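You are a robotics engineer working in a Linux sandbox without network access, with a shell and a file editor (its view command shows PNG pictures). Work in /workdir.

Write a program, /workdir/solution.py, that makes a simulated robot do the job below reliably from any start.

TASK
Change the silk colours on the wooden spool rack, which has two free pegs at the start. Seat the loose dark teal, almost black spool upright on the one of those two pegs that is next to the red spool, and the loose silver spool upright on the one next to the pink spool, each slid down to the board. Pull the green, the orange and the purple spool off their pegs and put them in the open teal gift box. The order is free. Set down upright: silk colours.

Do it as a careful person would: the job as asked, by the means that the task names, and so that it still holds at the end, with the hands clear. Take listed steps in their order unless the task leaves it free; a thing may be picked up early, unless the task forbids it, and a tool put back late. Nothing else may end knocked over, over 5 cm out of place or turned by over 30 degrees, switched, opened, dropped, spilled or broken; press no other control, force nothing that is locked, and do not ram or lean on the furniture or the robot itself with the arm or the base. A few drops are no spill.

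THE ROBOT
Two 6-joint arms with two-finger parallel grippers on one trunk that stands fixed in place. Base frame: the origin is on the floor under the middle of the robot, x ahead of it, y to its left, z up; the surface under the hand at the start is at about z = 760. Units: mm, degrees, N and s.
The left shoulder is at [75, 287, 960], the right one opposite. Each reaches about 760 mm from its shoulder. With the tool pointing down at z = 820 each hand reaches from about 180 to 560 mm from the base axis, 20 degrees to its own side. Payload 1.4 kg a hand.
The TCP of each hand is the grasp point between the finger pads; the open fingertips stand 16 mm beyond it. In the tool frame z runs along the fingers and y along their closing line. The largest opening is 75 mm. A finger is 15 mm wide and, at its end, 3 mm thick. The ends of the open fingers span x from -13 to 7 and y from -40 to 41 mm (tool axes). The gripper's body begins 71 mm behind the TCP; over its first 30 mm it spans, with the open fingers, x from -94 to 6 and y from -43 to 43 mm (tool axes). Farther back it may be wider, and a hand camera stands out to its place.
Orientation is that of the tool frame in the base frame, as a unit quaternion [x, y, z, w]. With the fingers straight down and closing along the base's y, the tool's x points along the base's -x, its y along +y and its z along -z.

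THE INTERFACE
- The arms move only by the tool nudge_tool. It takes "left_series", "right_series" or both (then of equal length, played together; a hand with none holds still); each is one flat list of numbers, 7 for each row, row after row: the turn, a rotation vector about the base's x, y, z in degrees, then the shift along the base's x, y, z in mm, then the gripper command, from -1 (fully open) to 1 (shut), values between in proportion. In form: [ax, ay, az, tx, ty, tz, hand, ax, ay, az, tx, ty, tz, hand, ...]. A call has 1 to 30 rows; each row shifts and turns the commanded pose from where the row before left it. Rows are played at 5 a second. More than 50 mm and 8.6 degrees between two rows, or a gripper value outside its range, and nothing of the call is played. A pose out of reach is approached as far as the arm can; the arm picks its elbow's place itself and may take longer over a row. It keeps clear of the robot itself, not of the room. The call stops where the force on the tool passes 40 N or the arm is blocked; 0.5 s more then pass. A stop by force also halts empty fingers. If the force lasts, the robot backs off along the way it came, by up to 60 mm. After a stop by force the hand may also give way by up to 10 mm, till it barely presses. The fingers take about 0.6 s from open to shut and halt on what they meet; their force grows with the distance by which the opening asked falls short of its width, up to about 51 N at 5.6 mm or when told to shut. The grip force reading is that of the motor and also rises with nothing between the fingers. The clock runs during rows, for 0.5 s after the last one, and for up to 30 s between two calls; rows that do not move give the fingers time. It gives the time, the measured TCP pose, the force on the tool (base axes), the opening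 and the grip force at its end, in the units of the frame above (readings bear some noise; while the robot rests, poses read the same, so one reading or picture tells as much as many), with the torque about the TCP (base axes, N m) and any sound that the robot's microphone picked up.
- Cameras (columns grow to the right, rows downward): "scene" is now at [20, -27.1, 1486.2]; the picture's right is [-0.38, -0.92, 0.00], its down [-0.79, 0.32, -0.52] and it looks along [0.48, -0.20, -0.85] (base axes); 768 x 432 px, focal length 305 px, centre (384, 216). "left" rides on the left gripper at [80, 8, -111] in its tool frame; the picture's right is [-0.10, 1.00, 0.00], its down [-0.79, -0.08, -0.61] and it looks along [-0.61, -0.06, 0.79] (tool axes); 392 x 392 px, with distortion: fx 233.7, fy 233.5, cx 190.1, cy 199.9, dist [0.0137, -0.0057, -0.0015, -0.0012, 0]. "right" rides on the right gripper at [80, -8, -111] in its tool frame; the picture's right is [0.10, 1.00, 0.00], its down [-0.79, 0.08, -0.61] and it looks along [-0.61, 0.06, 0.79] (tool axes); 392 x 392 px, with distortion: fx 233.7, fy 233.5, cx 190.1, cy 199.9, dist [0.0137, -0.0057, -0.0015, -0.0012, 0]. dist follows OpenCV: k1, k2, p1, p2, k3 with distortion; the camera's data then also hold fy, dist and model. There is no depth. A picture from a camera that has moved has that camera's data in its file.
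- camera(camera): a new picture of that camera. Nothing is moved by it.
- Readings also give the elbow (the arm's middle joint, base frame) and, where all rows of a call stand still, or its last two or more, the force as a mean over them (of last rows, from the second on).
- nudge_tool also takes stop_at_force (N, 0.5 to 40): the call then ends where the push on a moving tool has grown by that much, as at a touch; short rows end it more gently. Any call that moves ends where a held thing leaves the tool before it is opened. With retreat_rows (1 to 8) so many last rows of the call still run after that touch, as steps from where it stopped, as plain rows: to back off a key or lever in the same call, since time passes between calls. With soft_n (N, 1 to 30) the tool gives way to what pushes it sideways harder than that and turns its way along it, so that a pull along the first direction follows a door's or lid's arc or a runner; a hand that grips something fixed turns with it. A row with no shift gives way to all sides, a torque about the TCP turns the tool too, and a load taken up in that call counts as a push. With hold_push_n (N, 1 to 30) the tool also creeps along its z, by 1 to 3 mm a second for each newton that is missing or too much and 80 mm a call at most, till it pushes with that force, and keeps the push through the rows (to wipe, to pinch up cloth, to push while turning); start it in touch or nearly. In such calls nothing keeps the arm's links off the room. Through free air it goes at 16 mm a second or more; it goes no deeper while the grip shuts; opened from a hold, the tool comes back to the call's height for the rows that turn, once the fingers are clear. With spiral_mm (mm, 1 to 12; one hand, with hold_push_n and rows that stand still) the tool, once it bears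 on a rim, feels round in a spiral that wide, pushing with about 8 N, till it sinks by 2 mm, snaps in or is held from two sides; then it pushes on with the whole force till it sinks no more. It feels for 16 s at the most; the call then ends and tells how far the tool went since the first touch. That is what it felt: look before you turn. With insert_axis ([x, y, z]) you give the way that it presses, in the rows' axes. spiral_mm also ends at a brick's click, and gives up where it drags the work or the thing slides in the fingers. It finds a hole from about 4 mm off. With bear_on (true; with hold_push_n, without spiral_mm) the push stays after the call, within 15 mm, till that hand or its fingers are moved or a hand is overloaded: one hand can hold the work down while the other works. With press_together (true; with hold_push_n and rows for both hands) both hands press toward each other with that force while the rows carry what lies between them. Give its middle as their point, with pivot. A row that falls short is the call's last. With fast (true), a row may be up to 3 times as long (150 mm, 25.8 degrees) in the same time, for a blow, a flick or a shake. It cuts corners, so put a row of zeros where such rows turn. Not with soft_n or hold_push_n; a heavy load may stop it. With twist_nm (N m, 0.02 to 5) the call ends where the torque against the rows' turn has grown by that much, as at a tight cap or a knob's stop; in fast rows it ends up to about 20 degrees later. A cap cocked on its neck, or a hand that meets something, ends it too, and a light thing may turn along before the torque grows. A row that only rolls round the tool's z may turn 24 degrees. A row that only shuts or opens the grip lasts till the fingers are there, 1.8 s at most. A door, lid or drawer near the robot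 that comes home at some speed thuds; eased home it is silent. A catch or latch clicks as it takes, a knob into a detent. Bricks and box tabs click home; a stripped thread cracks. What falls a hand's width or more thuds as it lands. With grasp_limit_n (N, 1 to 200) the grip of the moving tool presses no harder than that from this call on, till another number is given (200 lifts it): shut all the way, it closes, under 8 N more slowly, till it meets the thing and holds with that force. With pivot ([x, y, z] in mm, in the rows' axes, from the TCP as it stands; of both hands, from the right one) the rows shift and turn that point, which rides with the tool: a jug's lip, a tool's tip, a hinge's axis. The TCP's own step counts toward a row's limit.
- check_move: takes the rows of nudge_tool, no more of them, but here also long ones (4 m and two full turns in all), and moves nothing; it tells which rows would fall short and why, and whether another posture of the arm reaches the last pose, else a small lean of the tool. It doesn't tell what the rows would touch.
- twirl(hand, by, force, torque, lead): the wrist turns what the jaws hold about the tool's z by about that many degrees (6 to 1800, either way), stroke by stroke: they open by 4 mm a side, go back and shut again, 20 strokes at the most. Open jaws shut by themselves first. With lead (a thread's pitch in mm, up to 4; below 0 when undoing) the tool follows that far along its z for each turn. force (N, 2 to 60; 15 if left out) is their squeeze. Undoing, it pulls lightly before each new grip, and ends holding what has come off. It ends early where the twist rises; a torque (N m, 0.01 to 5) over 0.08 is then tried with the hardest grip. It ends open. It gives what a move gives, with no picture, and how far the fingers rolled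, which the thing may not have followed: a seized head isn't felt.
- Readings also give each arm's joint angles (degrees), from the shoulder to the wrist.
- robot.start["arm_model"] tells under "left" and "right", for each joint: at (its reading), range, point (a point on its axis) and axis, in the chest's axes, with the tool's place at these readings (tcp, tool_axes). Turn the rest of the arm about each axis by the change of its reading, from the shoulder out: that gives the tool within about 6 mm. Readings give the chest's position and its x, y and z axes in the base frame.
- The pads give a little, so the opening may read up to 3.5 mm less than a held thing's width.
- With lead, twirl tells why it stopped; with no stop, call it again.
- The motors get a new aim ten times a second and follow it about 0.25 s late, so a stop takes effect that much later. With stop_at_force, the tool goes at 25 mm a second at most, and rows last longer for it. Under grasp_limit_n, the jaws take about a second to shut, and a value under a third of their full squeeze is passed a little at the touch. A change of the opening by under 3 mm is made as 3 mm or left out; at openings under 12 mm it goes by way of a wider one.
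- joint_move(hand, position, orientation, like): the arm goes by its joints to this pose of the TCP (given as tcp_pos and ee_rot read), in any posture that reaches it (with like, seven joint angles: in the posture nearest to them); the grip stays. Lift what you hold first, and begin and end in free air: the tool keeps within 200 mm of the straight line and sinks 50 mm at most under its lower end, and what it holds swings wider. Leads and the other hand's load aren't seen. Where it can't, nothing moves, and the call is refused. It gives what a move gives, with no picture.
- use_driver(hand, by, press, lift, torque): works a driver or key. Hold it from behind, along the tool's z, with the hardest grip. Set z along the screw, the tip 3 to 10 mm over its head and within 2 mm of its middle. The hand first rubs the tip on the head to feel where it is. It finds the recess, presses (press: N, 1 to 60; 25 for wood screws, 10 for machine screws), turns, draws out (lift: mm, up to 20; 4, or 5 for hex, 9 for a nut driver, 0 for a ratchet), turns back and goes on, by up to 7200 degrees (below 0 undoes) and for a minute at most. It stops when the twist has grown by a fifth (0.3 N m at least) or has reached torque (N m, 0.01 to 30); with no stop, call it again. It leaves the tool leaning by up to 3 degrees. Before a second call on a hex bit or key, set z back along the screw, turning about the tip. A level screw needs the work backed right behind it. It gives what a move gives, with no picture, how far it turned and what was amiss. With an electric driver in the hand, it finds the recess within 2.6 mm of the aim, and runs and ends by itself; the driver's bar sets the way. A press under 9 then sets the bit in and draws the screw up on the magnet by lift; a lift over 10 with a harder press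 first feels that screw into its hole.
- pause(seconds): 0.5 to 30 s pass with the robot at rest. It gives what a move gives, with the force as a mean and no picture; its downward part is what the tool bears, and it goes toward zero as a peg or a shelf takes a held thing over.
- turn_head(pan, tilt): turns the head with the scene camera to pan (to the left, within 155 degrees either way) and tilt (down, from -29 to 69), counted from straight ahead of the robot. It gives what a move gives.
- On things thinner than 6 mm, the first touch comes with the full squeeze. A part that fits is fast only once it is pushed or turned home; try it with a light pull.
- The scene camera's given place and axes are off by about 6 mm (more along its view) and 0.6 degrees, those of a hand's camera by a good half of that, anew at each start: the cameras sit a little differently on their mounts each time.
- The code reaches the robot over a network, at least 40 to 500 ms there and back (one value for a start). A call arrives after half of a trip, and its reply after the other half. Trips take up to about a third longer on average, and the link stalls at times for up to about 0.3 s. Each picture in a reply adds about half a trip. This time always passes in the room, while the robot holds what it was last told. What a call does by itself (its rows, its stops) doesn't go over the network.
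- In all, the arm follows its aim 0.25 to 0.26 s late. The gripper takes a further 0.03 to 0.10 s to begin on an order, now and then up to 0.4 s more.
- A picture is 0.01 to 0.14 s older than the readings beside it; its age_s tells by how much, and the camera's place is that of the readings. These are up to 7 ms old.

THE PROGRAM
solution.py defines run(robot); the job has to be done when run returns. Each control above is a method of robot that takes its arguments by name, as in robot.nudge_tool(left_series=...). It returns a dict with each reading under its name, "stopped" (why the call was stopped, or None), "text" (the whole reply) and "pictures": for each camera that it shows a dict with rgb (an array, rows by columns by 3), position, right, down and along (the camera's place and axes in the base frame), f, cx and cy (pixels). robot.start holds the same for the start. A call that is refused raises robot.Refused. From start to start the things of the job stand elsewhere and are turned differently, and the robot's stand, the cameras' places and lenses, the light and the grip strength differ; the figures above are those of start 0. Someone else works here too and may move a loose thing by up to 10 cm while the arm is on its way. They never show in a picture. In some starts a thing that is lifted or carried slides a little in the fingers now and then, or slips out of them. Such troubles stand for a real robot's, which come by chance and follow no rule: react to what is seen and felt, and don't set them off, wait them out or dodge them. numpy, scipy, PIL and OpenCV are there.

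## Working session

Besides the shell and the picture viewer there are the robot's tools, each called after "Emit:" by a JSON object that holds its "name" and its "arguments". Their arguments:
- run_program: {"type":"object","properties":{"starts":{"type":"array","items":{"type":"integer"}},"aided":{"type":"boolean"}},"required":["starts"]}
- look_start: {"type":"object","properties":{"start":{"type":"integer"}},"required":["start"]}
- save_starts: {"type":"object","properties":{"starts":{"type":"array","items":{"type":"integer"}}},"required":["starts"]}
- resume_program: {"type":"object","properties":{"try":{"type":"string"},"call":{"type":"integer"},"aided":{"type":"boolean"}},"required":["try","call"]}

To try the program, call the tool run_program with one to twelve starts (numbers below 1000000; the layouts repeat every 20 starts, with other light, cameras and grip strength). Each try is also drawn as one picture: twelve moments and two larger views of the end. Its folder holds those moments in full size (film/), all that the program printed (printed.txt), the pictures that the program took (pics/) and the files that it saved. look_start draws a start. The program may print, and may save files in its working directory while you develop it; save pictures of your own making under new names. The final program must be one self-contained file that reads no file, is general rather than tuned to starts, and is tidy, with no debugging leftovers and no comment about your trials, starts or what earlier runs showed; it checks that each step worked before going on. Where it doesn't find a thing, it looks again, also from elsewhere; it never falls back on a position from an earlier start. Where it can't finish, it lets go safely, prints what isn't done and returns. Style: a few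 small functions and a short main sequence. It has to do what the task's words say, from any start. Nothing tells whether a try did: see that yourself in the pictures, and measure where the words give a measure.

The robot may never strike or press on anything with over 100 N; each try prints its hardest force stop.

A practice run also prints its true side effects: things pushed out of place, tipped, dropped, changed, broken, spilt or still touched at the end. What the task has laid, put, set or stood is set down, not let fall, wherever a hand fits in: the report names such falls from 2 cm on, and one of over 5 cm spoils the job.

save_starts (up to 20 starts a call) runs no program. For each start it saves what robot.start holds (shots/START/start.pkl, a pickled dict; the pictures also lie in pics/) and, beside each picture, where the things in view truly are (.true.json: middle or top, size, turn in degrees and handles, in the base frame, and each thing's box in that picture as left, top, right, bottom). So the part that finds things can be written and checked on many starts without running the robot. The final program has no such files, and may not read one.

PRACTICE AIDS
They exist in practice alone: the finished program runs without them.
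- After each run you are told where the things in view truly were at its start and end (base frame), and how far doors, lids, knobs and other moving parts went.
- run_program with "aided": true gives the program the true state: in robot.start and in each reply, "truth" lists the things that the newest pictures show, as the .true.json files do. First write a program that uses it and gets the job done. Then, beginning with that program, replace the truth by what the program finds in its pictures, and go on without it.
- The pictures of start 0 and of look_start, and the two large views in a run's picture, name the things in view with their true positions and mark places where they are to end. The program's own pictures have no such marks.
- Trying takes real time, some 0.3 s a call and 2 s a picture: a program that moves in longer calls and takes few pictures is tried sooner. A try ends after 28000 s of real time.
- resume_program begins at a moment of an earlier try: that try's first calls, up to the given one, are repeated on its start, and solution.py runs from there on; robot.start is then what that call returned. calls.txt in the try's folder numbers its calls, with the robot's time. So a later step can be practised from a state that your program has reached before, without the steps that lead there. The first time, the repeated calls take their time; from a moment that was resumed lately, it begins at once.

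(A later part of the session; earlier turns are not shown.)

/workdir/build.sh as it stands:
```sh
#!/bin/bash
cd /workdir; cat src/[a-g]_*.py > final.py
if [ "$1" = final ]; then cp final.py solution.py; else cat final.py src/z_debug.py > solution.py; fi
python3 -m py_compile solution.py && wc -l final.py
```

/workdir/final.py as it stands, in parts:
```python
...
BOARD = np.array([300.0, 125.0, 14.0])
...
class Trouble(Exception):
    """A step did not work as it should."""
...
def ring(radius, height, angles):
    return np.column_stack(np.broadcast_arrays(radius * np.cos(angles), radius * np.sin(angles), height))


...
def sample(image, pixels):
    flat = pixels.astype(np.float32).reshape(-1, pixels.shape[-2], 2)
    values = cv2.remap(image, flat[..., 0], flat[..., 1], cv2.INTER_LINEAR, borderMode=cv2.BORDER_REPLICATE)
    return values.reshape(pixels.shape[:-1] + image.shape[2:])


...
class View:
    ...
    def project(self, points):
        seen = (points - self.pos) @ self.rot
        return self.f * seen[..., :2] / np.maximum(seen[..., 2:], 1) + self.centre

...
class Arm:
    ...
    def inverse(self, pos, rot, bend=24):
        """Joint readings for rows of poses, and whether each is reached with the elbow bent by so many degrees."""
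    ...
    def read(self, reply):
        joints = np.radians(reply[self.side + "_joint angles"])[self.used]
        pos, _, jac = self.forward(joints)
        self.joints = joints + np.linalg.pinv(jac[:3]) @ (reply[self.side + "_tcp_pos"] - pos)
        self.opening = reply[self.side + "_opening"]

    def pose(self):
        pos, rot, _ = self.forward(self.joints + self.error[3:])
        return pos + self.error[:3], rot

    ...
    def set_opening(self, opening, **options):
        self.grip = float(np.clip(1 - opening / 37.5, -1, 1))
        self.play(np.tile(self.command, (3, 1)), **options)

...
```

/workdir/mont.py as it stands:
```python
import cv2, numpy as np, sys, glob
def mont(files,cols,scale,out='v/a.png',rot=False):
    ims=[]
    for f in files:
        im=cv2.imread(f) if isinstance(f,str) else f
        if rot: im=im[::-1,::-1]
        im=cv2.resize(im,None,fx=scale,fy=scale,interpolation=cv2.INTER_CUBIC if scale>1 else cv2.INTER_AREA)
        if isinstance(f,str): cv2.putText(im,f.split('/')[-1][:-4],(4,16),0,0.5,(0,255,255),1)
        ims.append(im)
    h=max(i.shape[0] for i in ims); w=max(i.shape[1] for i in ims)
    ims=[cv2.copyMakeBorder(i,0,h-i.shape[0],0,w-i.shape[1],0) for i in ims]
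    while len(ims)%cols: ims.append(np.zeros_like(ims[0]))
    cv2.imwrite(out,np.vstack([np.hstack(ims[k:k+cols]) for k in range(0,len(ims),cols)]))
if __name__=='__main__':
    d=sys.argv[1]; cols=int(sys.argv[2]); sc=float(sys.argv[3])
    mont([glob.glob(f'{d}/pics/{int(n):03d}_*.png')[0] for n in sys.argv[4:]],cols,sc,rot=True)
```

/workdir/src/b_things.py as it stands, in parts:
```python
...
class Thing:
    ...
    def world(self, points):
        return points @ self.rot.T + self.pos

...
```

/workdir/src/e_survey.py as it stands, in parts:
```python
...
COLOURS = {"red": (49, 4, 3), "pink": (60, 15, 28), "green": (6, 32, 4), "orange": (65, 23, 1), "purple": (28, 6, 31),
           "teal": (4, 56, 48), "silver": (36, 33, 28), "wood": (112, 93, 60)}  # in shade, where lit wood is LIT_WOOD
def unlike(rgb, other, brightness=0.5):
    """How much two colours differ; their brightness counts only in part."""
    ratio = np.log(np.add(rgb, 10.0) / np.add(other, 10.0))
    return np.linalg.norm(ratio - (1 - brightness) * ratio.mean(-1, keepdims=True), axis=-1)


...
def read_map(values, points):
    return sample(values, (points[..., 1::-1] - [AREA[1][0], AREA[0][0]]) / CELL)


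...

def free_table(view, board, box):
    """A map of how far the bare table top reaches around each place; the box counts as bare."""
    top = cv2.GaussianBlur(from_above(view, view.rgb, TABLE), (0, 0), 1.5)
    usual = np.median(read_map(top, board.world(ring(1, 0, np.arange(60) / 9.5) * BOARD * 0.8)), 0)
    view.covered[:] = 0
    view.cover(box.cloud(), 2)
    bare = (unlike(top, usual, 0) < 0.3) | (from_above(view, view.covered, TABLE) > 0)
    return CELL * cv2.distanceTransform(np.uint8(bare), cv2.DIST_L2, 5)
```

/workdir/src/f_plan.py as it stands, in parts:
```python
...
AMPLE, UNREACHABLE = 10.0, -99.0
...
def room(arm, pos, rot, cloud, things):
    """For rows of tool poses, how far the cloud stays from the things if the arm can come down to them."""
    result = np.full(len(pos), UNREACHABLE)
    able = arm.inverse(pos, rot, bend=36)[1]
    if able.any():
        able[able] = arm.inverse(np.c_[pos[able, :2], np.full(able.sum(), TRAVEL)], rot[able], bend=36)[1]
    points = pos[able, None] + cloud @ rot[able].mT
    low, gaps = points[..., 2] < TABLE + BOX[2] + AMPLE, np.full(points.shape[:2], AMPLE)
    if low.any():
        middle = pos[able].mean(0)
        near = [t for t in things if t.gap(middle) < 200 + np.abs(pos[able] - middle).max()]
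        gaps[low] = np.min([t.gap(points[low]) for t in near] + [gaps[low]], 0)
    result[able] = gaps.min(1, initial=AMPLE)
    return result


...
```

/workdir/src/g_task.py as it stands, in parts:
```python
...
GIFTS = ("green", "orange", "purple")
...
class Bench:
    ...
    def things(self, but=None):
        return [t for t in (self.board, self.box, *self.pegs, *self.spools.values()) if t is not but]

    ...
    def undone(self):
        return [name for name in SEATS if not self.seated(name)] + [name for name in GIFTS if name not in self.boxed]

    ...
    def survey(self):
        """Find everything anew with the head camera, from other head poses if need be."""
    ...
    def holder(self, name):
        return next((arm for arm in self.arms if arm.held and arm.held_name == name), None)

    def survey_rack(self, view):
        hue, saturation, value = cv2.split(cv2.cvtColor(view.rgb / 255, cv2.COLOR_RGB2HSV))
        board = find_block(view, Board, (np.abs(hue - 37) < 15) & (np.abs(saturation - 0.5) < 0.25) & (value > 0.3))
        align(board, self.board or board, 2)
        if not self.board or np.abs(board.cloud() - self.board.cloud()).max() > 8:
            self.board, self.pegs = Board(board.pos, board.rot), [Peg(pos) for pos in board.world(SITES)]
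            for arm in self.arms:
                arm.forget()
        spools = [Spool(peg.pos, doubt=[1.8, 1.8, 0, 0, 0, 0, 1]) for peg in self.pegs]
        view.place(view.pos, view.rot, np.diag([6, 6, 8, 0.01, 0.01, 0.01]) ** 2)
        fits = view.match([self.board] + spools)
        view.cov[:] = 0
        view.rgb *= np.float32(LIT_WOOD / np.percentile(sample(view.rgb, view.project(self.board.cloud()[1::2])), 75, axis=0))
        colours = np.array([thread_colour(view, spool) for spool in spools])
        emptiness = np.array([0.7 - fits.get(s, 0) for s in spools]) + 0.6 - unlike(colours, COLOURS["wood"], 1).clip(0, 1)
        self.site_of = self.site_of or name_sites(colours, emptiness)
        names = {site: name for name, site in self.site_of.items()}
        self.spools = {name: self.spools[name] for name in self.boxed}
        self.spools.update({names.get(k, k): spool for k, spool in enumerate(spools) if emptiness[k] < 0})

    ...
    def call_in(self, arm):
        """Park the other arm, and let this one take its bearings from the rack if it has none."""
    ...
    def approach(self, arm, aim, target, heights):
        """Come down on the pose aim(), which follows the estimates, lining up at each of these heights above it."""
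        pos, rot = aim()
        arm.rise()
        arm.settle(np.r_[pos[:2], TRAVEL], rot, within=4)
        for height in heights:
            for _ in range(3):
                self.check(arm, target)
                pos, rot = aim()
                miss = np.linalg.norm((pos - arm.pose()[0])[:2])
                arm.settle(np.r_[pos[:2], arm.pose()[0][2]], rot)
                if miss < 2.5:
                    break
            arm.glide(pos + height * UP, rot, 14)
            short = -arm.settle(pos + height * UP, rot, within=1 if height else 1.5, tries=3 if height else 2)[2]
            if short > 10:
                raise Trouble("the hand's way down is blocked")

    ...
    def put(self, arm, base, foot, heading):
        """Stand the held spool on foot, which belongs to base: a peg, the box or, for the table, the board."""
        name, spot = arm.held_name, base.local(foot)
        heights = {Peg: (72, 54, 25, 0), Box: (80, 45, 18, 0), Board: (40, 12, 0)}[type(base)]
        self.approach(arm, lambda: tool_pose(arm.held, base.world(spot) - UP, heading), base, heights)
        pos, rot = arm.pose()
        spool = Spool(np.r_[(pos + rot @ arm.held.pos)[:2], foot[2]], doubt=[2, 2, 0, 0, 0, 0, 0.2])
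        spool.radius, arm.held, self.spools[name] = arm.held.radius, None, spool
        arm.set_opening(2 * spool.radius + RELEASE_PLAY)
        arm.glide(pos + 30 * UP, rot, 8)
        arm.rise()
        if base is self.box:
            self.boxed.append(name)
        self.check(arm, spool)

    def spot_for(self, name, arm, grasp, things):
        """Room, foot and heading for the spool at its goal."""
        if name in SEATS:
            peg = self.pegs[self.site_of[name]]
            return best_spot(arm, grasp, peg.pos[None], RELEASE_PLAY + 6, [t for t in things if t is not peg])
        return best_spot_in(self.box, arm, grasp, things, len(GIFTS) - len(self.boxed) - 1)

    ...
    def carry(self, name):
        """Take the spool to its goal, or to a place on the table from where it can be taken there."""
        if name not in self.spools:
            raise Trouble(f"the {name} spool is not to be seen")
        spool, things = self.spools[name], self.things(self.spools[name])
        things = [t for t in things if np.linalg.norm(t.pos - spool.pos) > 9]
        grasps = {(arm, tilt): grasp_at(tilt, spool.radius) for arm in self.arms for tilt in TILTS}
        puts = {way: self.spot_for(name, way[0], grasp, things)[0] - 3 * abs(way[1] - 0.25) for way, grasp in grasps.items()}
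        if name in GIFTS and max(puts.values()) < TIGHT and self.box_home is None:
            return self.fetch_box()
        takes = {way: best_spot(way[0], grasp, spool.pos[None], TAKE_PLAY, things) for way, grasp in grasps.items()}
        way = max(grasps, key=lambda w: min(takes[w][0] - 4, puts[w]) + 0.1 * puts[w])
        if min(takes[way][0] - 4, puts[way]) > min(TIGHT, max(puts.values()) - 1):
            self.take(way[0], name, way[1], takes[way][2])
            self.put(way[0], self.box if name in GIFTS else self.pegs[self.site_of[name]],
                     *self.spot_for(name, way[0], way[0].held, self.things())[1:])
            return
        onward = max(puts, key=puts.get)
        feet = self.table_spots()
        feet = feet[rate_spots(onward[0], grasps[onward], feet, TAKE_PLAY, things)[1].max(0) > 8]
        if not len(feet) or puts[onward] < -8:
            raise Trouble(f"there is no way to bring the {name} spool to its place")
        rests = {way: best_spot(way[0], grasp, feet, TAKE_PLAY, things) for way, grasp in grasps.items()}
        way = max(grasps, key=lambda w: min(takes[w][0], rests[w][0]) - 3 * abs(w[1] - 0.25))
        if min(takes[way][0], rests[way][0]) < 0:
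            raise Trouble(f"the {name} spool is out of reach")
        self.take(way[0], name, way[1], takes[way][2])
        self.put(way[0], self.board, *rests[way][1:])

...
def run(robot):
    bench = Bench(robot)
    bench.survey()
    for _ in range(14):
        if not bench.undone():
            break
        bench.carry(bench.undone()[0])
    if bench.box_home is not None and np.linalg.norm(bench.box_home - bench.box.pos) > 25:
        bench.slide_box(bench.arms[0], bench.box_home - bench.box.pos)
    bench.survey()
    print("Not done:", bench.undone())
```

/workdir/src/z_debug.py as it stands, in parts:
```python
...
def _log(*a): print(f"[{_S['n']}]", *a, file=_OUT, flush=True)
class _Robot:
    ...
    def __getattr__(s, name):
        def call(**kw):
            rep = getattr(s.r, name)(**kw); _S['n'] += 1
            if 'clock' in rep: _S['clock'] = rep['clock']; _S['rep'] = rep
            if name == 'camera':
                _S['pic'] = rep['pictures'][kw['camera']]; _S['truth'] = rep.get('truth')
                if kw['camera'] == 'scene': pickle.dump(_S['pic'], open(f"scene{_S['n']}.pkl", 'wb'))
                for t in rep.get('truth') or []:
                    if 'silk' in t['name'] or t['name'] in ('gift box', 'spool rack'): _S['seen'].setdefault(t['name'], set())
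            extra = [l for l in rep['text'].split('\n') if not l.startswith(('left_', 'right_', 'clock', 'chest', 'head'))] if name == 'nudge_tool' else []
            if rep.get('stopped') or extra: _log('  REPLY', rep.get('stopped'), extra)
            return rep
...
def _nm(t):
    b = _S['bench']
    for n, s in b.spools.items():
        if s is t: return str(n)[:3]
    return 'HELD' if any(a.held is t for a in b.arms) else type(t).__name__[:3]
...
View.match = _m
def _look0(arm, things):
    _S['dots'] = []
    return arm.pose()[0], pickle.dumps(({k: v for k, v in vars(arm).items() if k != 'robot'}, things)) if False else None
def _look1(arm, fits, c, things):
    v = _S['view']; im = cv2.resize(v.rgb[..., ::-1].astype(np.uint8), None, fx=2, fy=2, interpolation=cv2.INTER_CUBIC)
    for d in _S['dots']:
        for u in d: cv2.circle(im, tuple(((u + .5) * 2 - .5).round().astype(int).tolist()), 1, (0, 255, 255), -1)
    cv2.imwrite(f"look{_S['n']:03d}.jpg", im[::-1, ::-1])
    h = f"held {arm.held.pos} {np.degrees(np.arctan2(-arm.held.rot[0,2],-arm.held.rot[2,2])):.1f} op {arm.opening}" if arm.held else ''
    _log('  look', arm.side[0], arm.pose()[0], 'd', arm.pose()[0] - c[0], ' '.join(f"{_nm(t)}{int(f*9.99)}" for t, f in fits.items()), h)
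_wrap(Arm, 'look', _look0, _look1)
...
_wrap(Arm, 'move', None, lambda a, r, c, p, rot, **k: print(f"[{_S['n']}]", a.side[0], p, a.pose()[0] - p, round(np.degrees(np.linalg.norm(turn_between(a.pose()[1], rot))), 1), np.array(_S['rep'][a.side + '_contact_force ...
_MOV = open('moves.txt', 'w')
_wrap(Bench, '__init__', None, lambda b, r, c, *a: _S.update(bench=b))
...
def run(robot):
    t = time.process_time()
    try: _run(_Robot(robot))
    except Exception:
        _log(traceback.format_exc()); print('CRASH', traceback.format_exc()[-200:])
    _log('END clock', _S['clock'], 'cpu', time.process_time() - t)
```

```bash
cd /workdir; cat > lk.py <<'E'
import sys,glob
from mont import mont
d=sys.argv[1]; d=glob.glob(f'runs/{d}*')[0] if not d.startswith('runs') else d
mont([f'{d}/look{int(n):03d}.jpg' for n in sys.argv[4:]],int(sys.argv[2]),float(sys.argv[3]))
E
python3 lk.py 006 2 1 6 31; python3 - <<'E'
s=open('/workdir/src/z_debug.py').read()
s=s.replace("if not l.startswith(('left_', 'right_', 'clock', 'chest', 'head'))]","if not l.startswith(('left_', 'right_', 'clock', 'chest', 'head')) and 'joints allow' not in l]")
s=s.replace("_log(traceback.format_exc()); print('CRASH', traceback.format_exc()[-200:])","tb = traceback.format_exc(); _log('\\n'.join(l for l in tb.split('\\n') if l.startswith('  File') and not l.endswith(' g') or not l.startswith(' '))); print('CRASH', tb[-100:])")
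open('/workdir/src/z_debug.py','w').write(s)
E
```

```text
(no output)
```

View /workdir/v/a.png

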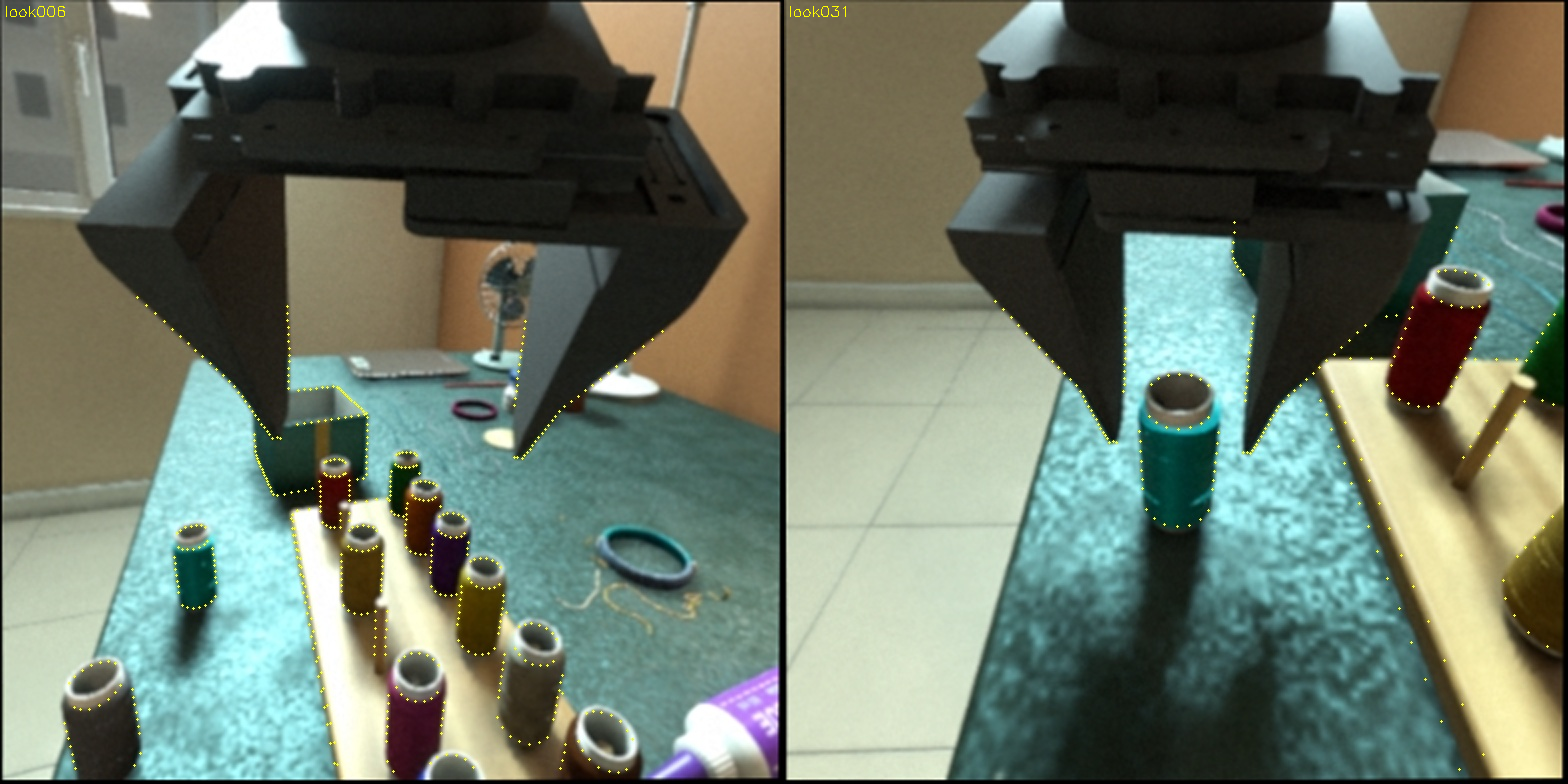

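```bash
cd /workdir; python3 - <<'E'
s=open('src/f_plan.py').read()
s=s.replace('''    result = np.full(len(pos), UNREACHABLE)
    able = arm.inverse(pos, rot, bend=36)[1]''','''    result, bend = np.full(len(pos), UNREACHABLE), 29 if arm.held else 42
    able = arm.inverse(pos, rot, bend)[1]''').replace("rot[able], bend=36)","rot[able], bend)")
open('src/f_plan.py','w').write(s)
s=open('src/g_task.py').read()
s=s.replace('''        if name not in self.spools:
            raise Trouble(f"the {name} spool is not to be seen")
''','''        if arm := self.holder(name):
            self.call_in(arm)
            return self.put(arm, self.box if name in GIFTS else self.pegs[self.site_of[name]],
                     *self.spot_for(name, arm, arm.held, self.things())[1:])
        if name not in self.spools:
            raise Trouble(f"the {name} spool is not to be seen")
''')
s=s.replace('''        bench.carry(bench.undone()[0])
''','''        try:
            bench.carry(bench.undone()[0])
        except Trouble as trouble:
            print("Starting afresh, since", trouble); _log("TROUBLE", trouble)
            troubles += 1
            if troubles > 2:
                break
            for arm in bench.arms:
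                if arm.held and arm.opening < 15:
                    arm.held = None
                if not arm.held:
                    arm.set_opening(max(arm.opening, 36))
            bench.survey()
''').replace("    bench.survey()\n    for _ in range(14)","    bench.survey()\n    troubles = 0\n    for _ in range(14)")
open('src/g_task.py','w').write(s)
E
./build.sh
```

```text
921 final.py
```

Emit:
{"name": "run_program", "arguments": {"starts": [0]}}

```text
start 0: the program ran to its end; ended at 637 s after 410 calls; force stops 0; side effects: none; picture: runs/007_start0/film.png
truly, at the start (base frame, mm): spare silk spool middle [424.0, -12.0, 788.0], turned -22.0 degrees; second front peg top [494.0, -84.0, 774.0], turned -135.0 degrees; spare silk spool middle [330.0, -61.0, 788.0], turned 162.0 degrees; fourth front peg top [426.0, -152.0, 774.0], turned -135.0 degrees; silk thread spool middle [505.0, -162.0, 802.0], turned -119.0 degrees; gift box middle [623.0, 47.0, 796.0], turned -36.0 degrees; silk thread spool middle [573.0, -94.0, 802.0], turned 147.0 degrees; silk thread spool middle [535.0, -129.0, 802.0], turned -166.0 degrees; silk thread spool middle [358.0, -218.0, 802.0], turned 100.0 degrees; silk thread spool middle [392.0, -189.0, 802.0], turned 53.0 degrees; silk thread spool middle [402.0, -264.0, 802.0], turned 22.0 degrees; silk thread spool middle [435.0, -231.0, 802.0], turned -25.0 degrees; silk thread spool middle [462.0, -118.0, 802.0], turned -41.0 degrees; silk thread spool middle [470.0, -194.0, 802.0], turned -72.0 degrees; glue cap middle [437.0, -297.0, 779.0], turned 49.0 degrees; spool rack middle [465.0, -157.0, 791.0], turned -135.0 degrees
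truly, at the end (base frame, mm): spare silk spool middle [493.0, -82.0, 802.0], turned -33.0 degrees; second front peg top [493.0, -84.0, 774.0], turned -135.0 degrees; spare silk spool middle [428.0, -151.0, 802.0], turned 142.0 degrees; fourth front peg top [425.0, -152.0, 774.0], turned -135.0 degrees; silk thread spool middle [634.0, 13.0, 791.0], turned -120.0 degrees; gift box middle [622.0, 47.0, 796.0], turned -36.0 degrees; silk thread spool middle [653.0, 53.0, 791.0], turned -151.0 degrees; silk thread spool middle [614.0, 48.0, 791.0], turned -160.0 degrees; round stone middle [277.0, -531.0, 765.0], turned -10.0 degrees; oval stone middle [221.0, -564.0, 765.0], turned -128.0 degrees; oval stone middle [241.0, -565.0, 765.0], turned -56.0 degrees; round stone middle [264.0, -559.0, 765.0], turned 12.0 degrees; stone tray middle [255.0, -573.0, 767.0], turned -135.0 degrees; oval stone middle [247.0, -582.0, 765.0], turned -125.0 degrees; oval stone middle [301.0, -556.0, 765.0], turned -102.0 degrees; round stone middle [261.0, -583.0, 765.0], turned 25.0 degrees
Starting afresh, since the hand's way down is blocked
Not done: []
```

```bash
cd /workdir/runs/007_start0; sed -E 's/ (0|1|2|6|9)[0-9] / /g; s/ (0|1|2|6|9)[0-9] / /g' out.txt | cut -c1-190 | tail -n +10
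```

```text
[36]   opening 0 -> 26.3 force 23.2 [421.8  -7.3 812.1]
[44]   room 10.0
[44] PUT Peg [493.6 -78.1 774. ] [0. 0. 0.] t 71.2
[47]   look r [491.  -75.3 915.8] d [-2.5  0.7  0.6] HELD8 Boa9 Box7 Peg6 pur9 ora9 gre9 held [12.6  0.2 49.9] 13.5 op 26.3
[52]   look r [494.4 -79.8 914.7] d [ 0.2 -1.3  0. ] HELD9 Boa9 Box8 Peg7 pur9 ora9 gre9 red9 held [12.9  0.3 49.6] 13.7 op 26.3
[59]   look r [495.9 -77.5 897.3] d [ 1.5 -0.4  0.1] HELD9 Boa9 Box8 Peg8 pur8 ora9 gre9 held [13.2  0.4 49.2] 13.7 op 26.3
[65]   look r [494.2 -77.2 876.5] d [0.1 0.6 0.1] HELD9 Boa9 Box8 Peg7 pur9 ora8 gre9 held [12.8  0.4 49.2] 13.2 op 26.3
[71]   look r [493.8 -77.4 845.7] d [-0.4 -0.3 -0.5] HELD9 Boa9 Box7 pur9 ora9 gre9 held [12.4  0.2 50.3] 13.6 op 26.3
[76]   opening 31.9 -> 32.2 force 0.1 [494.4 -77.9 824.3]
[82]   look r [491.8 -78.7 918.2] d [-0.7  0.   0.7] Boa9 Box8 pur8 ora8 gre9 red9 tea9 
[82] TAKE right silver 42 [328.7 -55.6 760. ] t 120.2
[83]   opening 42.1 -> 42.2 force 0.1 [492.3 -79.  918.3]
[85]   look r [331.2 -55.7 919.3] d [0.5 0.8 2.8] Boa8 Box7 Peg6 pur9 ora9 gre9 pin9 red8 sil8 tea7 
[88]   look r [327.4 -55.8 919.6] d [0.  0.3 0.3] Boa9 Box7 Peg6 pur9 ora9 gre9 pin9 red8 sil8 tea8 
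[94]   look r [325.8 -55.8 861.8] d [-0.9  0.4 -0.5] Boa5 Box9 Peg5 ora9 gre9 red8 sil9 tea9 
[99]   look r [327.8 -55.6 837.5] d [-0.1  0.3 -1. ] Boa5 Peg6 gre9 red9 sil9 tea9 
[102]   look r [327.8 -55.4 812.5] d [ 0.2  0.5 -0.5] Boa4 sil9 tea8 
[103]   opening 0 -> 27.0 force 22.2 [327.1 -55.8 810.7]
[111]   room 10.0
[111] PUT Peg [ 426.3 -146.5  774. ] [0. 0. 0.] t 163.4
[114]   look r [ 423.3 -146.7  916.6] d [-0.6  0.9  1. ] HELD9 Boa9 Box9 Peg5 pur9 gre9 pin9 tea4 held [10.4  0.  48.6] 13.3 op 27.0
[122]   look r [ 425.6 -147.1  894.6] d [ 0.3 -0.1 -0.5] HELD9 Boa9 Box9 Peg5 pur9 gre9 pin8 held [11.   0.3 47.3] 13.0 op 27.0
[125]   look r [ 426.7 -146.7  875.9] d [ 0.3 -0.4  0.1] HELD8 Boa9 Peg5 pur9 gre9 pin8 held [11.3  0.3 45.5] 12.1 op 27.0
[131]   look r [ 427.9 -146.9  845.3] d [ 0.6 -0.8 -0.5] HELD8 Boa9 pur9 ora6 gre7 pin7 held [11.3  0.2 45.4] 12.0 op 27.0
[140]   opening 33.2 -> 32.9 force 0.2 [ 428.6 -145.   817.5]
[147]   look r [ 428.2 -145.8  915.4] d [-0.4 -0.8  0.4] Boa9 Box9 pur9 ora8 gre9 pin8 tea9 sil9 
[147] TAKE left green 49 -49 [572.2 -88.6 774. ] t 211.5
[151]   look l [400.1 -60.9 946.8] d [ 3.3 11.3 -5.3] Boa6 Box8 pur9 ora8 gre9 pin8 red9 tea8 sil8 
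[152]   opening 41.7 -> 42.2 force 0.0 [400.1 -61.  946.9]
[155]   look l [568.6 -85.5 915.7] d [-1.7 -1.7 -1.1] Boa9 pur8 ora9 gre8 
[160]   look l [570.8 -83.  873.3] d [ 1.6  0.8 -0. ] Boa3 Box9 pur9 ora9 gre8 red7 tea7 
[170]   look l [571.  -83.6 850. ] d [ 1.3  0.9 -0.3] Boa4 Box9 pur7 ora9 gre9 red8 tea5 
[179]   look l [569.4 -82.7 822.1] d [0.4 0.6 0.3] Boa6 Box9 pur4 ora9 gre9 red9 tea9 
[180]   opening 0 -> 28.1 force 23.6 [569.6 -82.9 822.1]
[188]   room 2.8
[188] PUT Box [639.4  24.5 763. ] [-15. -30.   3.] -48 t 289.4
[191]   look l [632.8  26.9 920.7] d [-2.9 -1.   2.9] HELD9 Boa5 Box9 Peg9 ora9 held [33.  -0.2 35.1] 49.0 op 28.1
[196]   look l [638.1  29.3 924.7] d [-0.2  0.2 -0.2] HELD9 Boa5 Box9 Peg9 held [33.1 -0.2 35. ] 49.2 op 28.1
[205]   look l [635.9  29.1 889.7] d [ 0.4  0.7 -1. ] HELD9 Boa6 Box9 Peg9 held [33.1 -0.3 35.1] 49.2 op 28.1
[214] TROUBLE the hand's way down is blocked
[215]   opening 36 -> 36.3 force 0.0 [ 201.9 -429.1 1004.1]
[221] SURVEY board [ 465.2 -151.2  760. ] box [620.7  55.1 760. ] {'purple': [504.0, -156.0], 'orange': [535.0, -122.0], 'green': [575.0, -86.0], 'silver': [428.0, -146.0], 'teal': [494.0, -
[221]   room 2.0
[221] PUT Box [648.6  59.9 763. ] [ 20. -20.   3.] t 340.0
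[224]   look l [644.1  60.2 921.1] d [0.1 0.4 0.6] HELD9 Box9 held [33.  -0.2 35.3] 49.4 op 28.1
[231]   look l [644.1  58.1 888.5] d [-0.5 -1.  -1.3] HELD9 Box8 held [33.2 -0.2 35.1] 49.6 op 28.1
[240]   look l [647.2  58.9 857. ] d [ 0.7 -0.6 -0.6] HELD9 Box8 held [33.1 -0.3 35.2] 49.5 op 28.1
[245]   look l [646.1  59.2 860.1] d [ 0.3 -0.1  0.3] HELD9 Box8 held [33.1 -0.3 35.3] 49.5 op 28.1
[254]   look l [644.5  60.9 827.5] d [0.4 1.  0.6] HELD5 Box9 held [33.1 -0.3 35.2] 49.5 op 28.1
[258]   opening 33.3 -> 32.9 force 0.0 [644.4  60.  810.7]
[264]   look l [645.2  57.6 935.5] d [-0.1  0.2  0.2] Box9 gre9 
[264] TAKE left orange 45 -42 [ 535.  -121.8  774. ] t 406.0
[265]   opening 41.7 -> 42.2 force 0.0 [645.6  57.6 935.5]
[267]   look l [ 535.2 -117.2  915.8] d [ 1.5  1.4 -1.5] Boa9 Peg7 pur8 ora8 
[269]   look l [ 531.7 -118.8  914.5] d [ 0.3 -0.1 -0.1] Boa9 Peg7 pur8 ora8 
[275]   look l [ 531.7 -120.6  875.6] d [-1.1 -1.5 -1.1] Boa9 Peg8 pur8 ora8 tea7 red8 
[284]   look l [ 532.3 -119.8  850.5] d [-0.3 -0.5  0.7] Boa9 Peg8 pur9 ora8 tea8 red8 
[289]   look l [ 533.2 -118.9  827.6] d [ 0.2  0.3 -0.2] Boa7 Peg9 pur9 ora7 tea8 red9 
[290]   opening 0 -> 28.1 force 23.6 [ 533.7 -119.2  826. ]
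[298]   room 3.7
[298] PUT Box [609.8  56.  763. ] [-5. 10.  3.] -36 t 467.3
[300]   look l [606.5  56.2 916.2] d [-2.2 -1.   3. ] HELD9 Boa6 Box9 Peg9 gre7 red9 held [35.1 -0.1 38.5] 44.1 op 28.1
[305]   look l [612.5  56.6 917.7] d [0.8 0.5 1.1] HELD9 Boa6 Box9 Peg9 gre8 held [35.  -0.3 38.6] 43.7 op 28.1
[313]   look l [610.4  58.4 892.3] d [ 0.4  1.7 -0.5] HELD9 Boa5 Box9 Peg9 gre8 red9 held [35.  -0.3 38.6] 43.8 op 28.1
[322]   look l [609.8  56.4 855.2] d [-0.4 -0.2 -0.6] HELD7 Boa3 Box8 Peg9 gre7 red8 held [34.6 -0.3 39. ] 43.3 op 28.1
[330]   look l [609.7  57.6 830.7] d [ 0.  -0.1  0.2] HELD4 Boa4 Box8 Peg9 red9 held [34.7 -0.2 39.3] 44.3 op 28.1
[338]   opening 34.1 -> 34.0 force 0.1 [610.7  58.6 815. ]
[344]   look l [610.2  60.2 912.5] d [ 0.   1.6 -0.8] Boa6 Box9 Peg9 gre8 ora7 
[344] TAKE left purple 49 -46 [ 505.1 -154.8  774. ] t 528.6
[345]   opening 41.0 -> 41.1 force 0.1 [610.4  60.6 913.3]
[348]   look l [ 503.6 -152.   916.4] d [ 1.2 -0.5 -2.7] pur8 
[353]   look l [ 501.2 -152.8  876. ] d [-0.4  0.2 -0.2] Boa9 Peg8 Peg9 pur8 sil6 tea7 
[359]   look l [ 501.3 -154.1  847.7] d [-1.  -1.3  0.1] Peg9 pur9 sil4 tea8 
[367]   look l [ 501.8 -152.4  825.9] d [-0.5  0.1  0.9] Peg9 pur8 sil5 tea8 
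[368]   opening 0 -> 26.3 force 21.7 [ 501.9 -152.3  825.8]
[376]   room 2.3
[376] PUT Box [632.   23.5 763. ] [-20. -25.   3.] -48 t 584.4
[379]   look l [626.6  26.2 917.9] d [-1.4 -0.2  3.4] HELD9 Boa7 Box9 Peg9 gre9 held [36.5  0.1 37. ] 49.5 op 26.3
[385]   look l [629.   26.9 891.4] d [ 0.1 -0.  -2. ] HELD9 Boa6 Box9 Peg9 gre2 ora6 held [36.5  0.2 37. ] 49.7 op 26.3
[392]   look l [631.1  26.4 859.3] d [ 0.7 -0.2  1.1] HELD9 Boa5 Box8 Peg9 gre6 held [36.8  0.2 36.7] 50.0 op 26.3
[398]   look l [628.9  25.6 830.3] d [-0.3 -0.2 -0.4] HELD4 Boa4 Box9 Peg9 held [36.8  0.2 36.7] 50.2 op 26.3
[401]   opening 32.0 -> 32.2 force 0.1 [629.2  26.6 814.1]
[407]   look l [629.4  28.5 916.5] d [ 0.3  1.7 -0.1] Boa5 Box9 Peg9 gre9 pur7 
[410] SURVEY board [ 465.2 -151.2  760. ] box [620.3  52.9 760. ] {'green': [573.0, -88.0], 'orange': [612.0, 56.0], 'purple': [509.0, -160.0], 'silver': [428.0, -145.0], 'teal': [494.0, -75
[410] END clock 637.0 cpu 54.150804107
```

View /workdir/runs/007_start0/film.png

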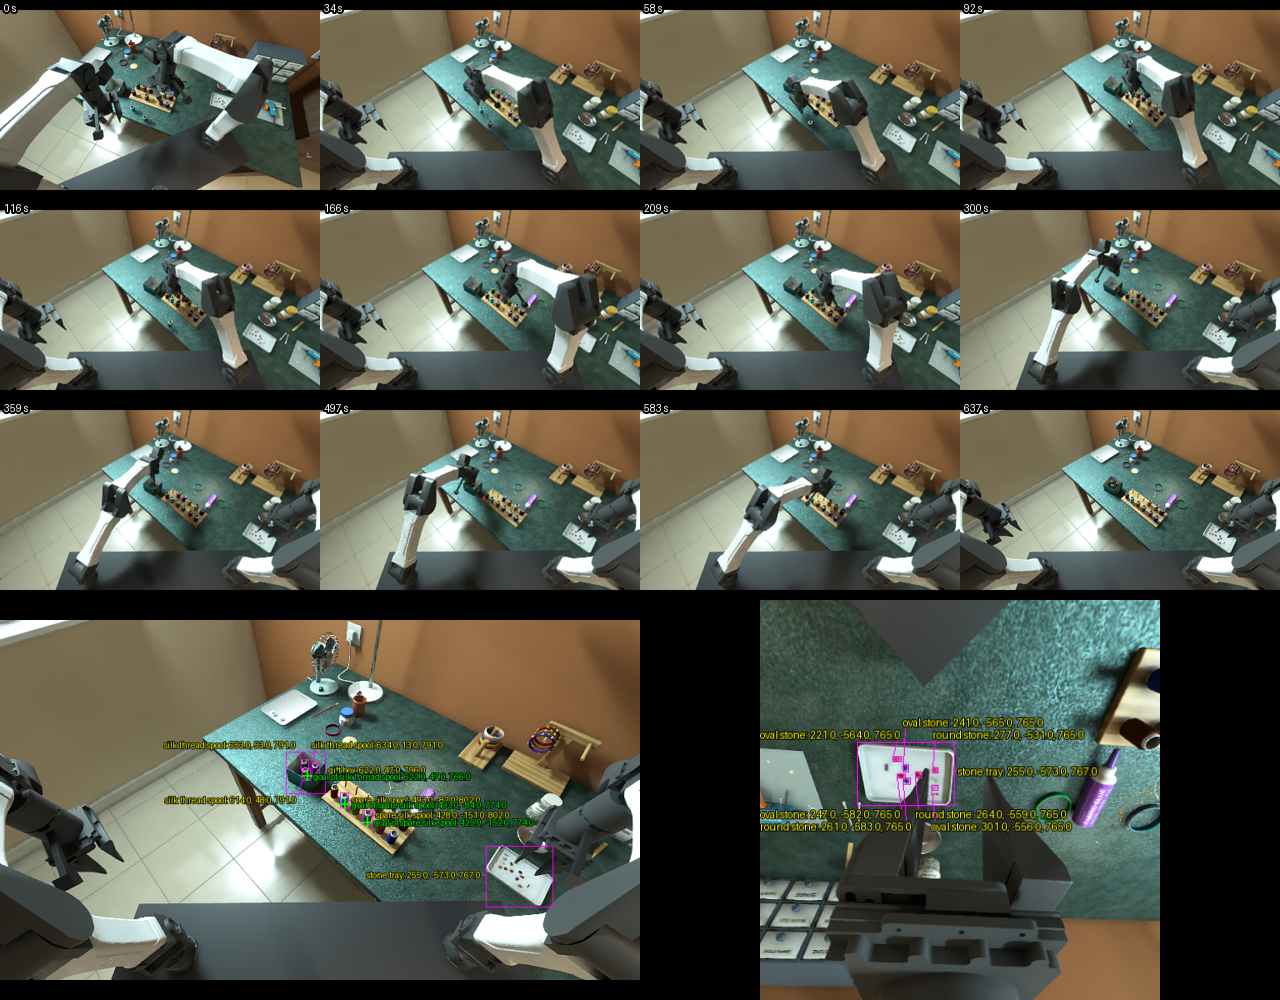

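```bash
cd /workdir; awk -F'[][]' '($2>=126&&$2<=146)||($2>=200&&$2<=214)' runs/007_start0/moves.txt; python3 - <<'E'
import cv2
from mont import mont
ims=[cv2.imread(f'runs/007_start0/look{n:03d}.jpg')[300:660,230:560] for n in(114,122,125,131,205,240,254,264)]
mont(ims,4,1.2)
E
```

```text
[126] r [ 427.7 -146.   875.9] [-2.  -1.2 -3.1] 0.2 [-2.3 -0.2  0.4] 27.0
[127] r [ 427.7 -146.   875.9] [-0.1 -0.1 -0.4] 0.1 [-4.  -1.9 -0.1] 27.0
[128] r [ 427.7 -146.   865.3] [2.1 0.8 3.5] 0.2 [-1.1 -0.1  0.6] 27.0
[129] r [ 427.7 -146.   855.1] [ 0.4  0.5 -0.1] 0.2 [ 0.2 -0.3  1.6] 27.0
[130] r [ 427.7 -146.   844.9] [-0.4 -0.1  1. ] 0.1 [0.6 0.  1.6] 27.0
[132] r [ 427.7 -145.8  845.3] [-1.1 -1.8 -3.5] 0.6 [-3.5 -2.6 -0.4] 27.0
[133] r [ 427.7 -145.8  845.3] [-1.2 -1.6 -2.9] 0.6 [-2.9 -2.2 -0.1] 27.0
[134] r [ 427.7 -145.8  845.3] [ 0.2 -0.7 -2.1] 0.2 [-1.3 -0.1 -1. ] 27.0
[135] r [ 427.7 -145.8  845.3] [ 0.2 -0.5 -1.9] 0.2 [ 0.  -1.1 -0.9] 27.0
[136] r [ 427.7 -145.8  831.6] [2.2 1.6 8.8] 0.8 [0.4 0.3 2. ] 27.0
[137] r [ 427.7 -145.8  819.7] [0.5 0.7 3.9] 0.3 [2.8 0.4 4.9] 27.0
[138] r [ 427.7 -145.8  819.7] [0.4 1.  3.7] 0.4 [3.7 0.6 6.6] 27.0
[139] r [ 427.7 -145.8  819.7] [0.5 0.7 3.6] 0.2 [0.8 0.7 6.9] 27.0
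[141] r [ 428.3 -145.1  824.7] [-0.8 -0.2 -7.4] 0.2 [-1.4 -0.4  0.8] 32.9
[142] r [ 428.3 -145.1  831.8] [ -5.9  -2.8 -10.7] 2.0 [-0.3 -0.5 -1.7] 32.9
[143] r [ 428.3 -145.1  839. ] [-0.2 -0.2  0.6] 0.3 [ 0.2 -0.5 -2.3] 32.9
[144] r [ 428.3 -145.1  846.2] [ 0.5 -0.1  0.6] 0.4 [ 0.4  0.5 -2.3] 32.9
[145] r [ 428.3 -145.1  853.4] [0.2 0.5 0.6] 0.0 [ 0.3 -0.8 -2.4] 32.9
[146] r [ 428.5 -144.6  915. ] [ 0.1 -0.4  0.1] 0.2 [-0.8 -0.4 -2.1] 32.9
[200] l [636.   28.4 924.7] [ 0.2 -0.9 -0.7] 0.1 [ 7.6 -2.   0. ] 28.1
[201] l [636.   28.4 912.7] [-0.7 -0.4  2.2] 0.2 [-1.3  1.2 -1.8] 28.1
[202] l [636.   28.4 901.3] [-0.8 -0.4  1. ] 0.2 [ 4.3 -2.2 -0.4] 28.1
[203] l [636.   28.4 889.9] [ 1.4 -1.1  6.1] 0.7 [ 4.  -1.3  0.4] 28.1
[204] l [636.   28.4 889.9] [-0.5 -0.   0.8] 0.1 [ 3.  -0.9 -0.1] 28.1
[206] l [635.2  28.2 889.7] [-0.3  0.5 -5.6] 0.5 [ 5.2 -1.6  0.7] 28.1
[207] l [635.2  28.2 889.7] [-0.6  0.3 -5.5] 0.6 [-1.1  0.2 -2.2] 28.1
[208] l [635.2  28.2 889.7] [0.6 0.4 1.3] 0.3 [ 7.2 -3.5  0.6] 28.1
[209] l [635.2  28.2 878.9] [0.4 0.6 5. ] 0.6 [ 5.1 -1.1 -0.3] 28.1
[210] l [635.2  28.2 867. ] [ 3.4 -1.2 13.3] 1.6 [ 3.  -1.5  2.4] 28.1
[211] l [635.2  28.2 855. ] [ 9.6 -5.  22.5] 4.0 [-2.2  1.1  3.6] 28.1
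[212] l [635.2  28.2 855. ] [ 9.7 -5.3 20.7] 3.9 [-5.8  2.9  4. ] 28.1
[213] l [635.2  28.2 855. ] [11.7 -6.1 19.6] 4.2 [-5.8  2.1  5.5] 28.1
[214] l [635.2  28.2 855. ] [14.  -6.9 18.3] 5.2 [-0.9 -0.3  5.3] 28.1
```

View /workdir/v/a.png

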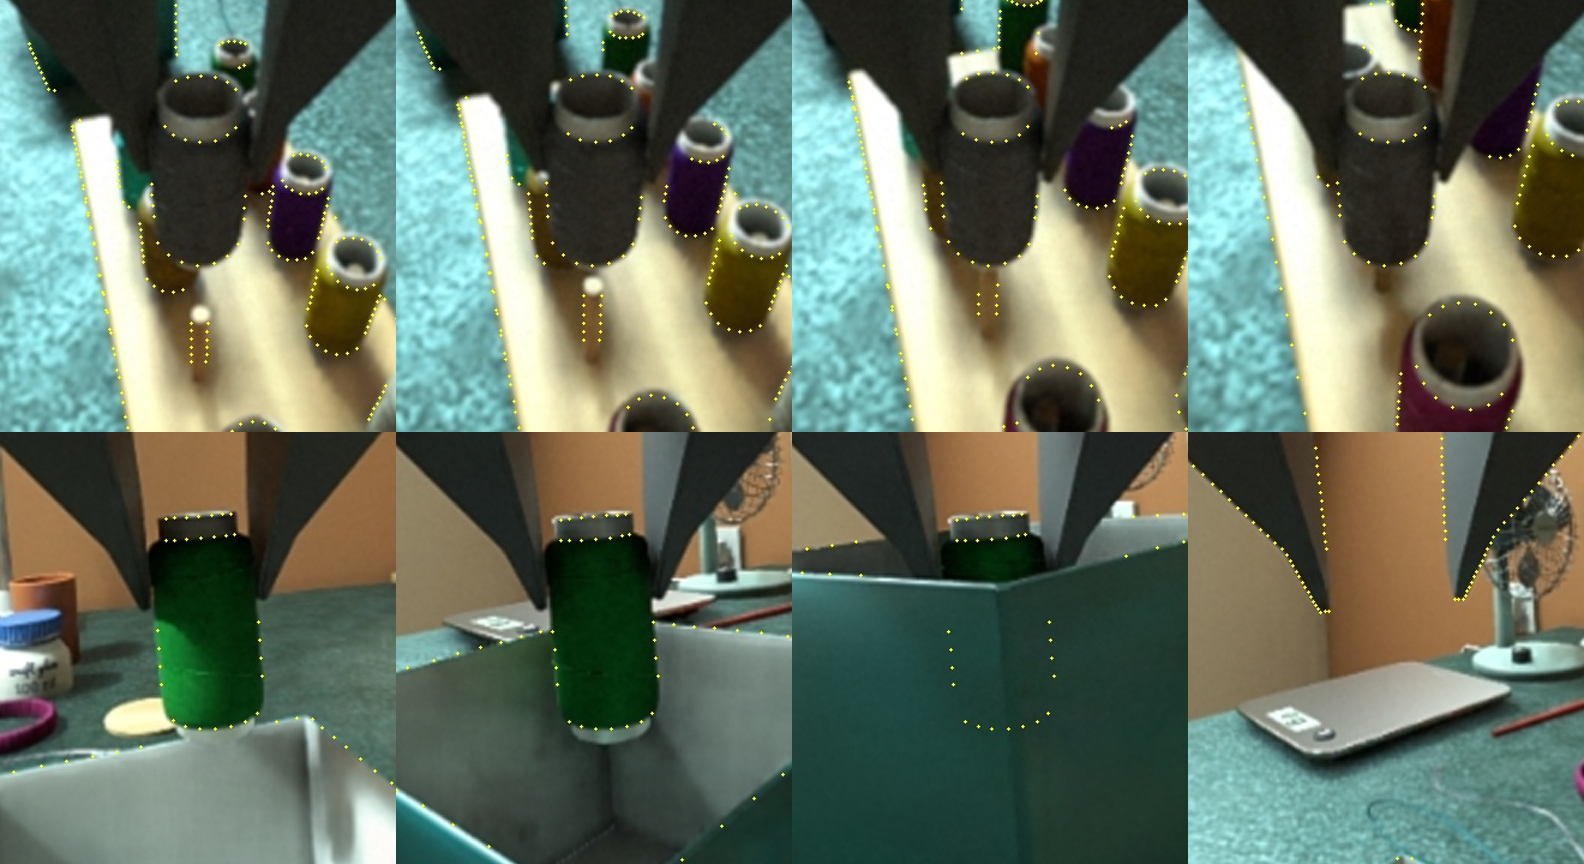

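```bash
cd /workdir; python3 - <<'E'
s=open('src/z_debug.py').read()
s=s.replace("""    return arm.pose()[0], pickle.dumps(({k: v for k, v in vars(arm).items() if k != 'robot'}, things)) if False else None""",
"""    return arm.pose()[0], _state(arm, things)""")
s=s.replace("def _look0(","""def _plain(t): return None if t is None else (type(t).__name__, _nm(t), {k: np.copy(v) for k, v in vars(t).items()})
def _state(arm, things):
    return dict(side=arm.side, joints=arm.joints, opening=arm.opening, error=arm.error.copy(), cov=arm.cov.copy(), mount=arm.mount, oriented=arm.oriented, held=_plain(arm.held), held_name=arm.held_name, things=[_plain(t) for t in things])
def _look0(""")
s=s.replace("    h = f\"held","""    _LOG.append(dict(n=_S['n'], before=c[1], after=_state(arm, things), truth=_S['truth'], pic={k: x for k, x in _S['pic'].items() if k != 'rgb'}))
    h = f\"held""")
s=s.replace("_MOV = open","_PLAY = []\n_wrap(Arm, 'play', lambda a, c, **k: (a.command, a.joints), lambda a, r, c, cmds, **k: _PLAY.append((_S['n'], a.side, c[0], c[1], np.array(cmds), a.joints, _S['rep'][a.side + '_contact_force'])))\n_MOV = open")
s=s.replace("    _log('END clock'","    pickle.dump(({k: v for k, v in robot.start.items()}, _LOG, _PLAY), open('log.pkl', 'wb'))\n    _log('END clock'")
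s=s.replace("' '.join(f\"{_nm(t)}{int(f*9.99)}\" for t, f in fits.items())","' '.join(f\"{_nm(t)}{int(f*9.99)}\" for t, f in fits.items() if not _nm(t).isdigit())")
open('src/z_debug.py','w').write(s)
s=open('src/g_task.py').read()
s=s.replace('''        emptiness = np.array([0.7 - fits.get(s, 0) for s in spools]) + 0.6 - unlike(colours, COLOURS["wood"], 1).clip(0, 1)
''','''        ground = np.minimum(unlike(colours, COLOURS["wood"], 1), unlike(colours, table_colour(view, self.board), 0))
        emptiness = 1.1 - np.array([fits.get(spool, 0) for spool in spools]) - ground.clip(0, 0.7)
''')
s=s.replace("tries=3 if height else 2","tries=3 if height else 1")
s=s.replace("Peg: (72, 54, 25, 0)","Peg: (72, 56, 25, 0)")
open('src/g_task.py','w').write(s)
s=open('src/e_survey.py').read()
s=s.replace('''def free_table(''','''def table_colour(view, board):
    return np.median(sample(view.rgb, view.project(board.world(ring(0.8, 0, np.arange(200) / 32) * BOARD))), 0)


def free_table(''')
s=s.replace('''    usual = np.median(read_map(top, board.world(ring(1, 0, np.arange(60) / 9.5) * BOARD * 0.8)), 0)
''','').replace("unlike(top, usual, 0) < 0.3","unlike(top, table_colour(view, board), 0) < 0.22")
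open('src/e_survey.py','w').write(s)
E
./build.sh
```

```text
925 final.py
```

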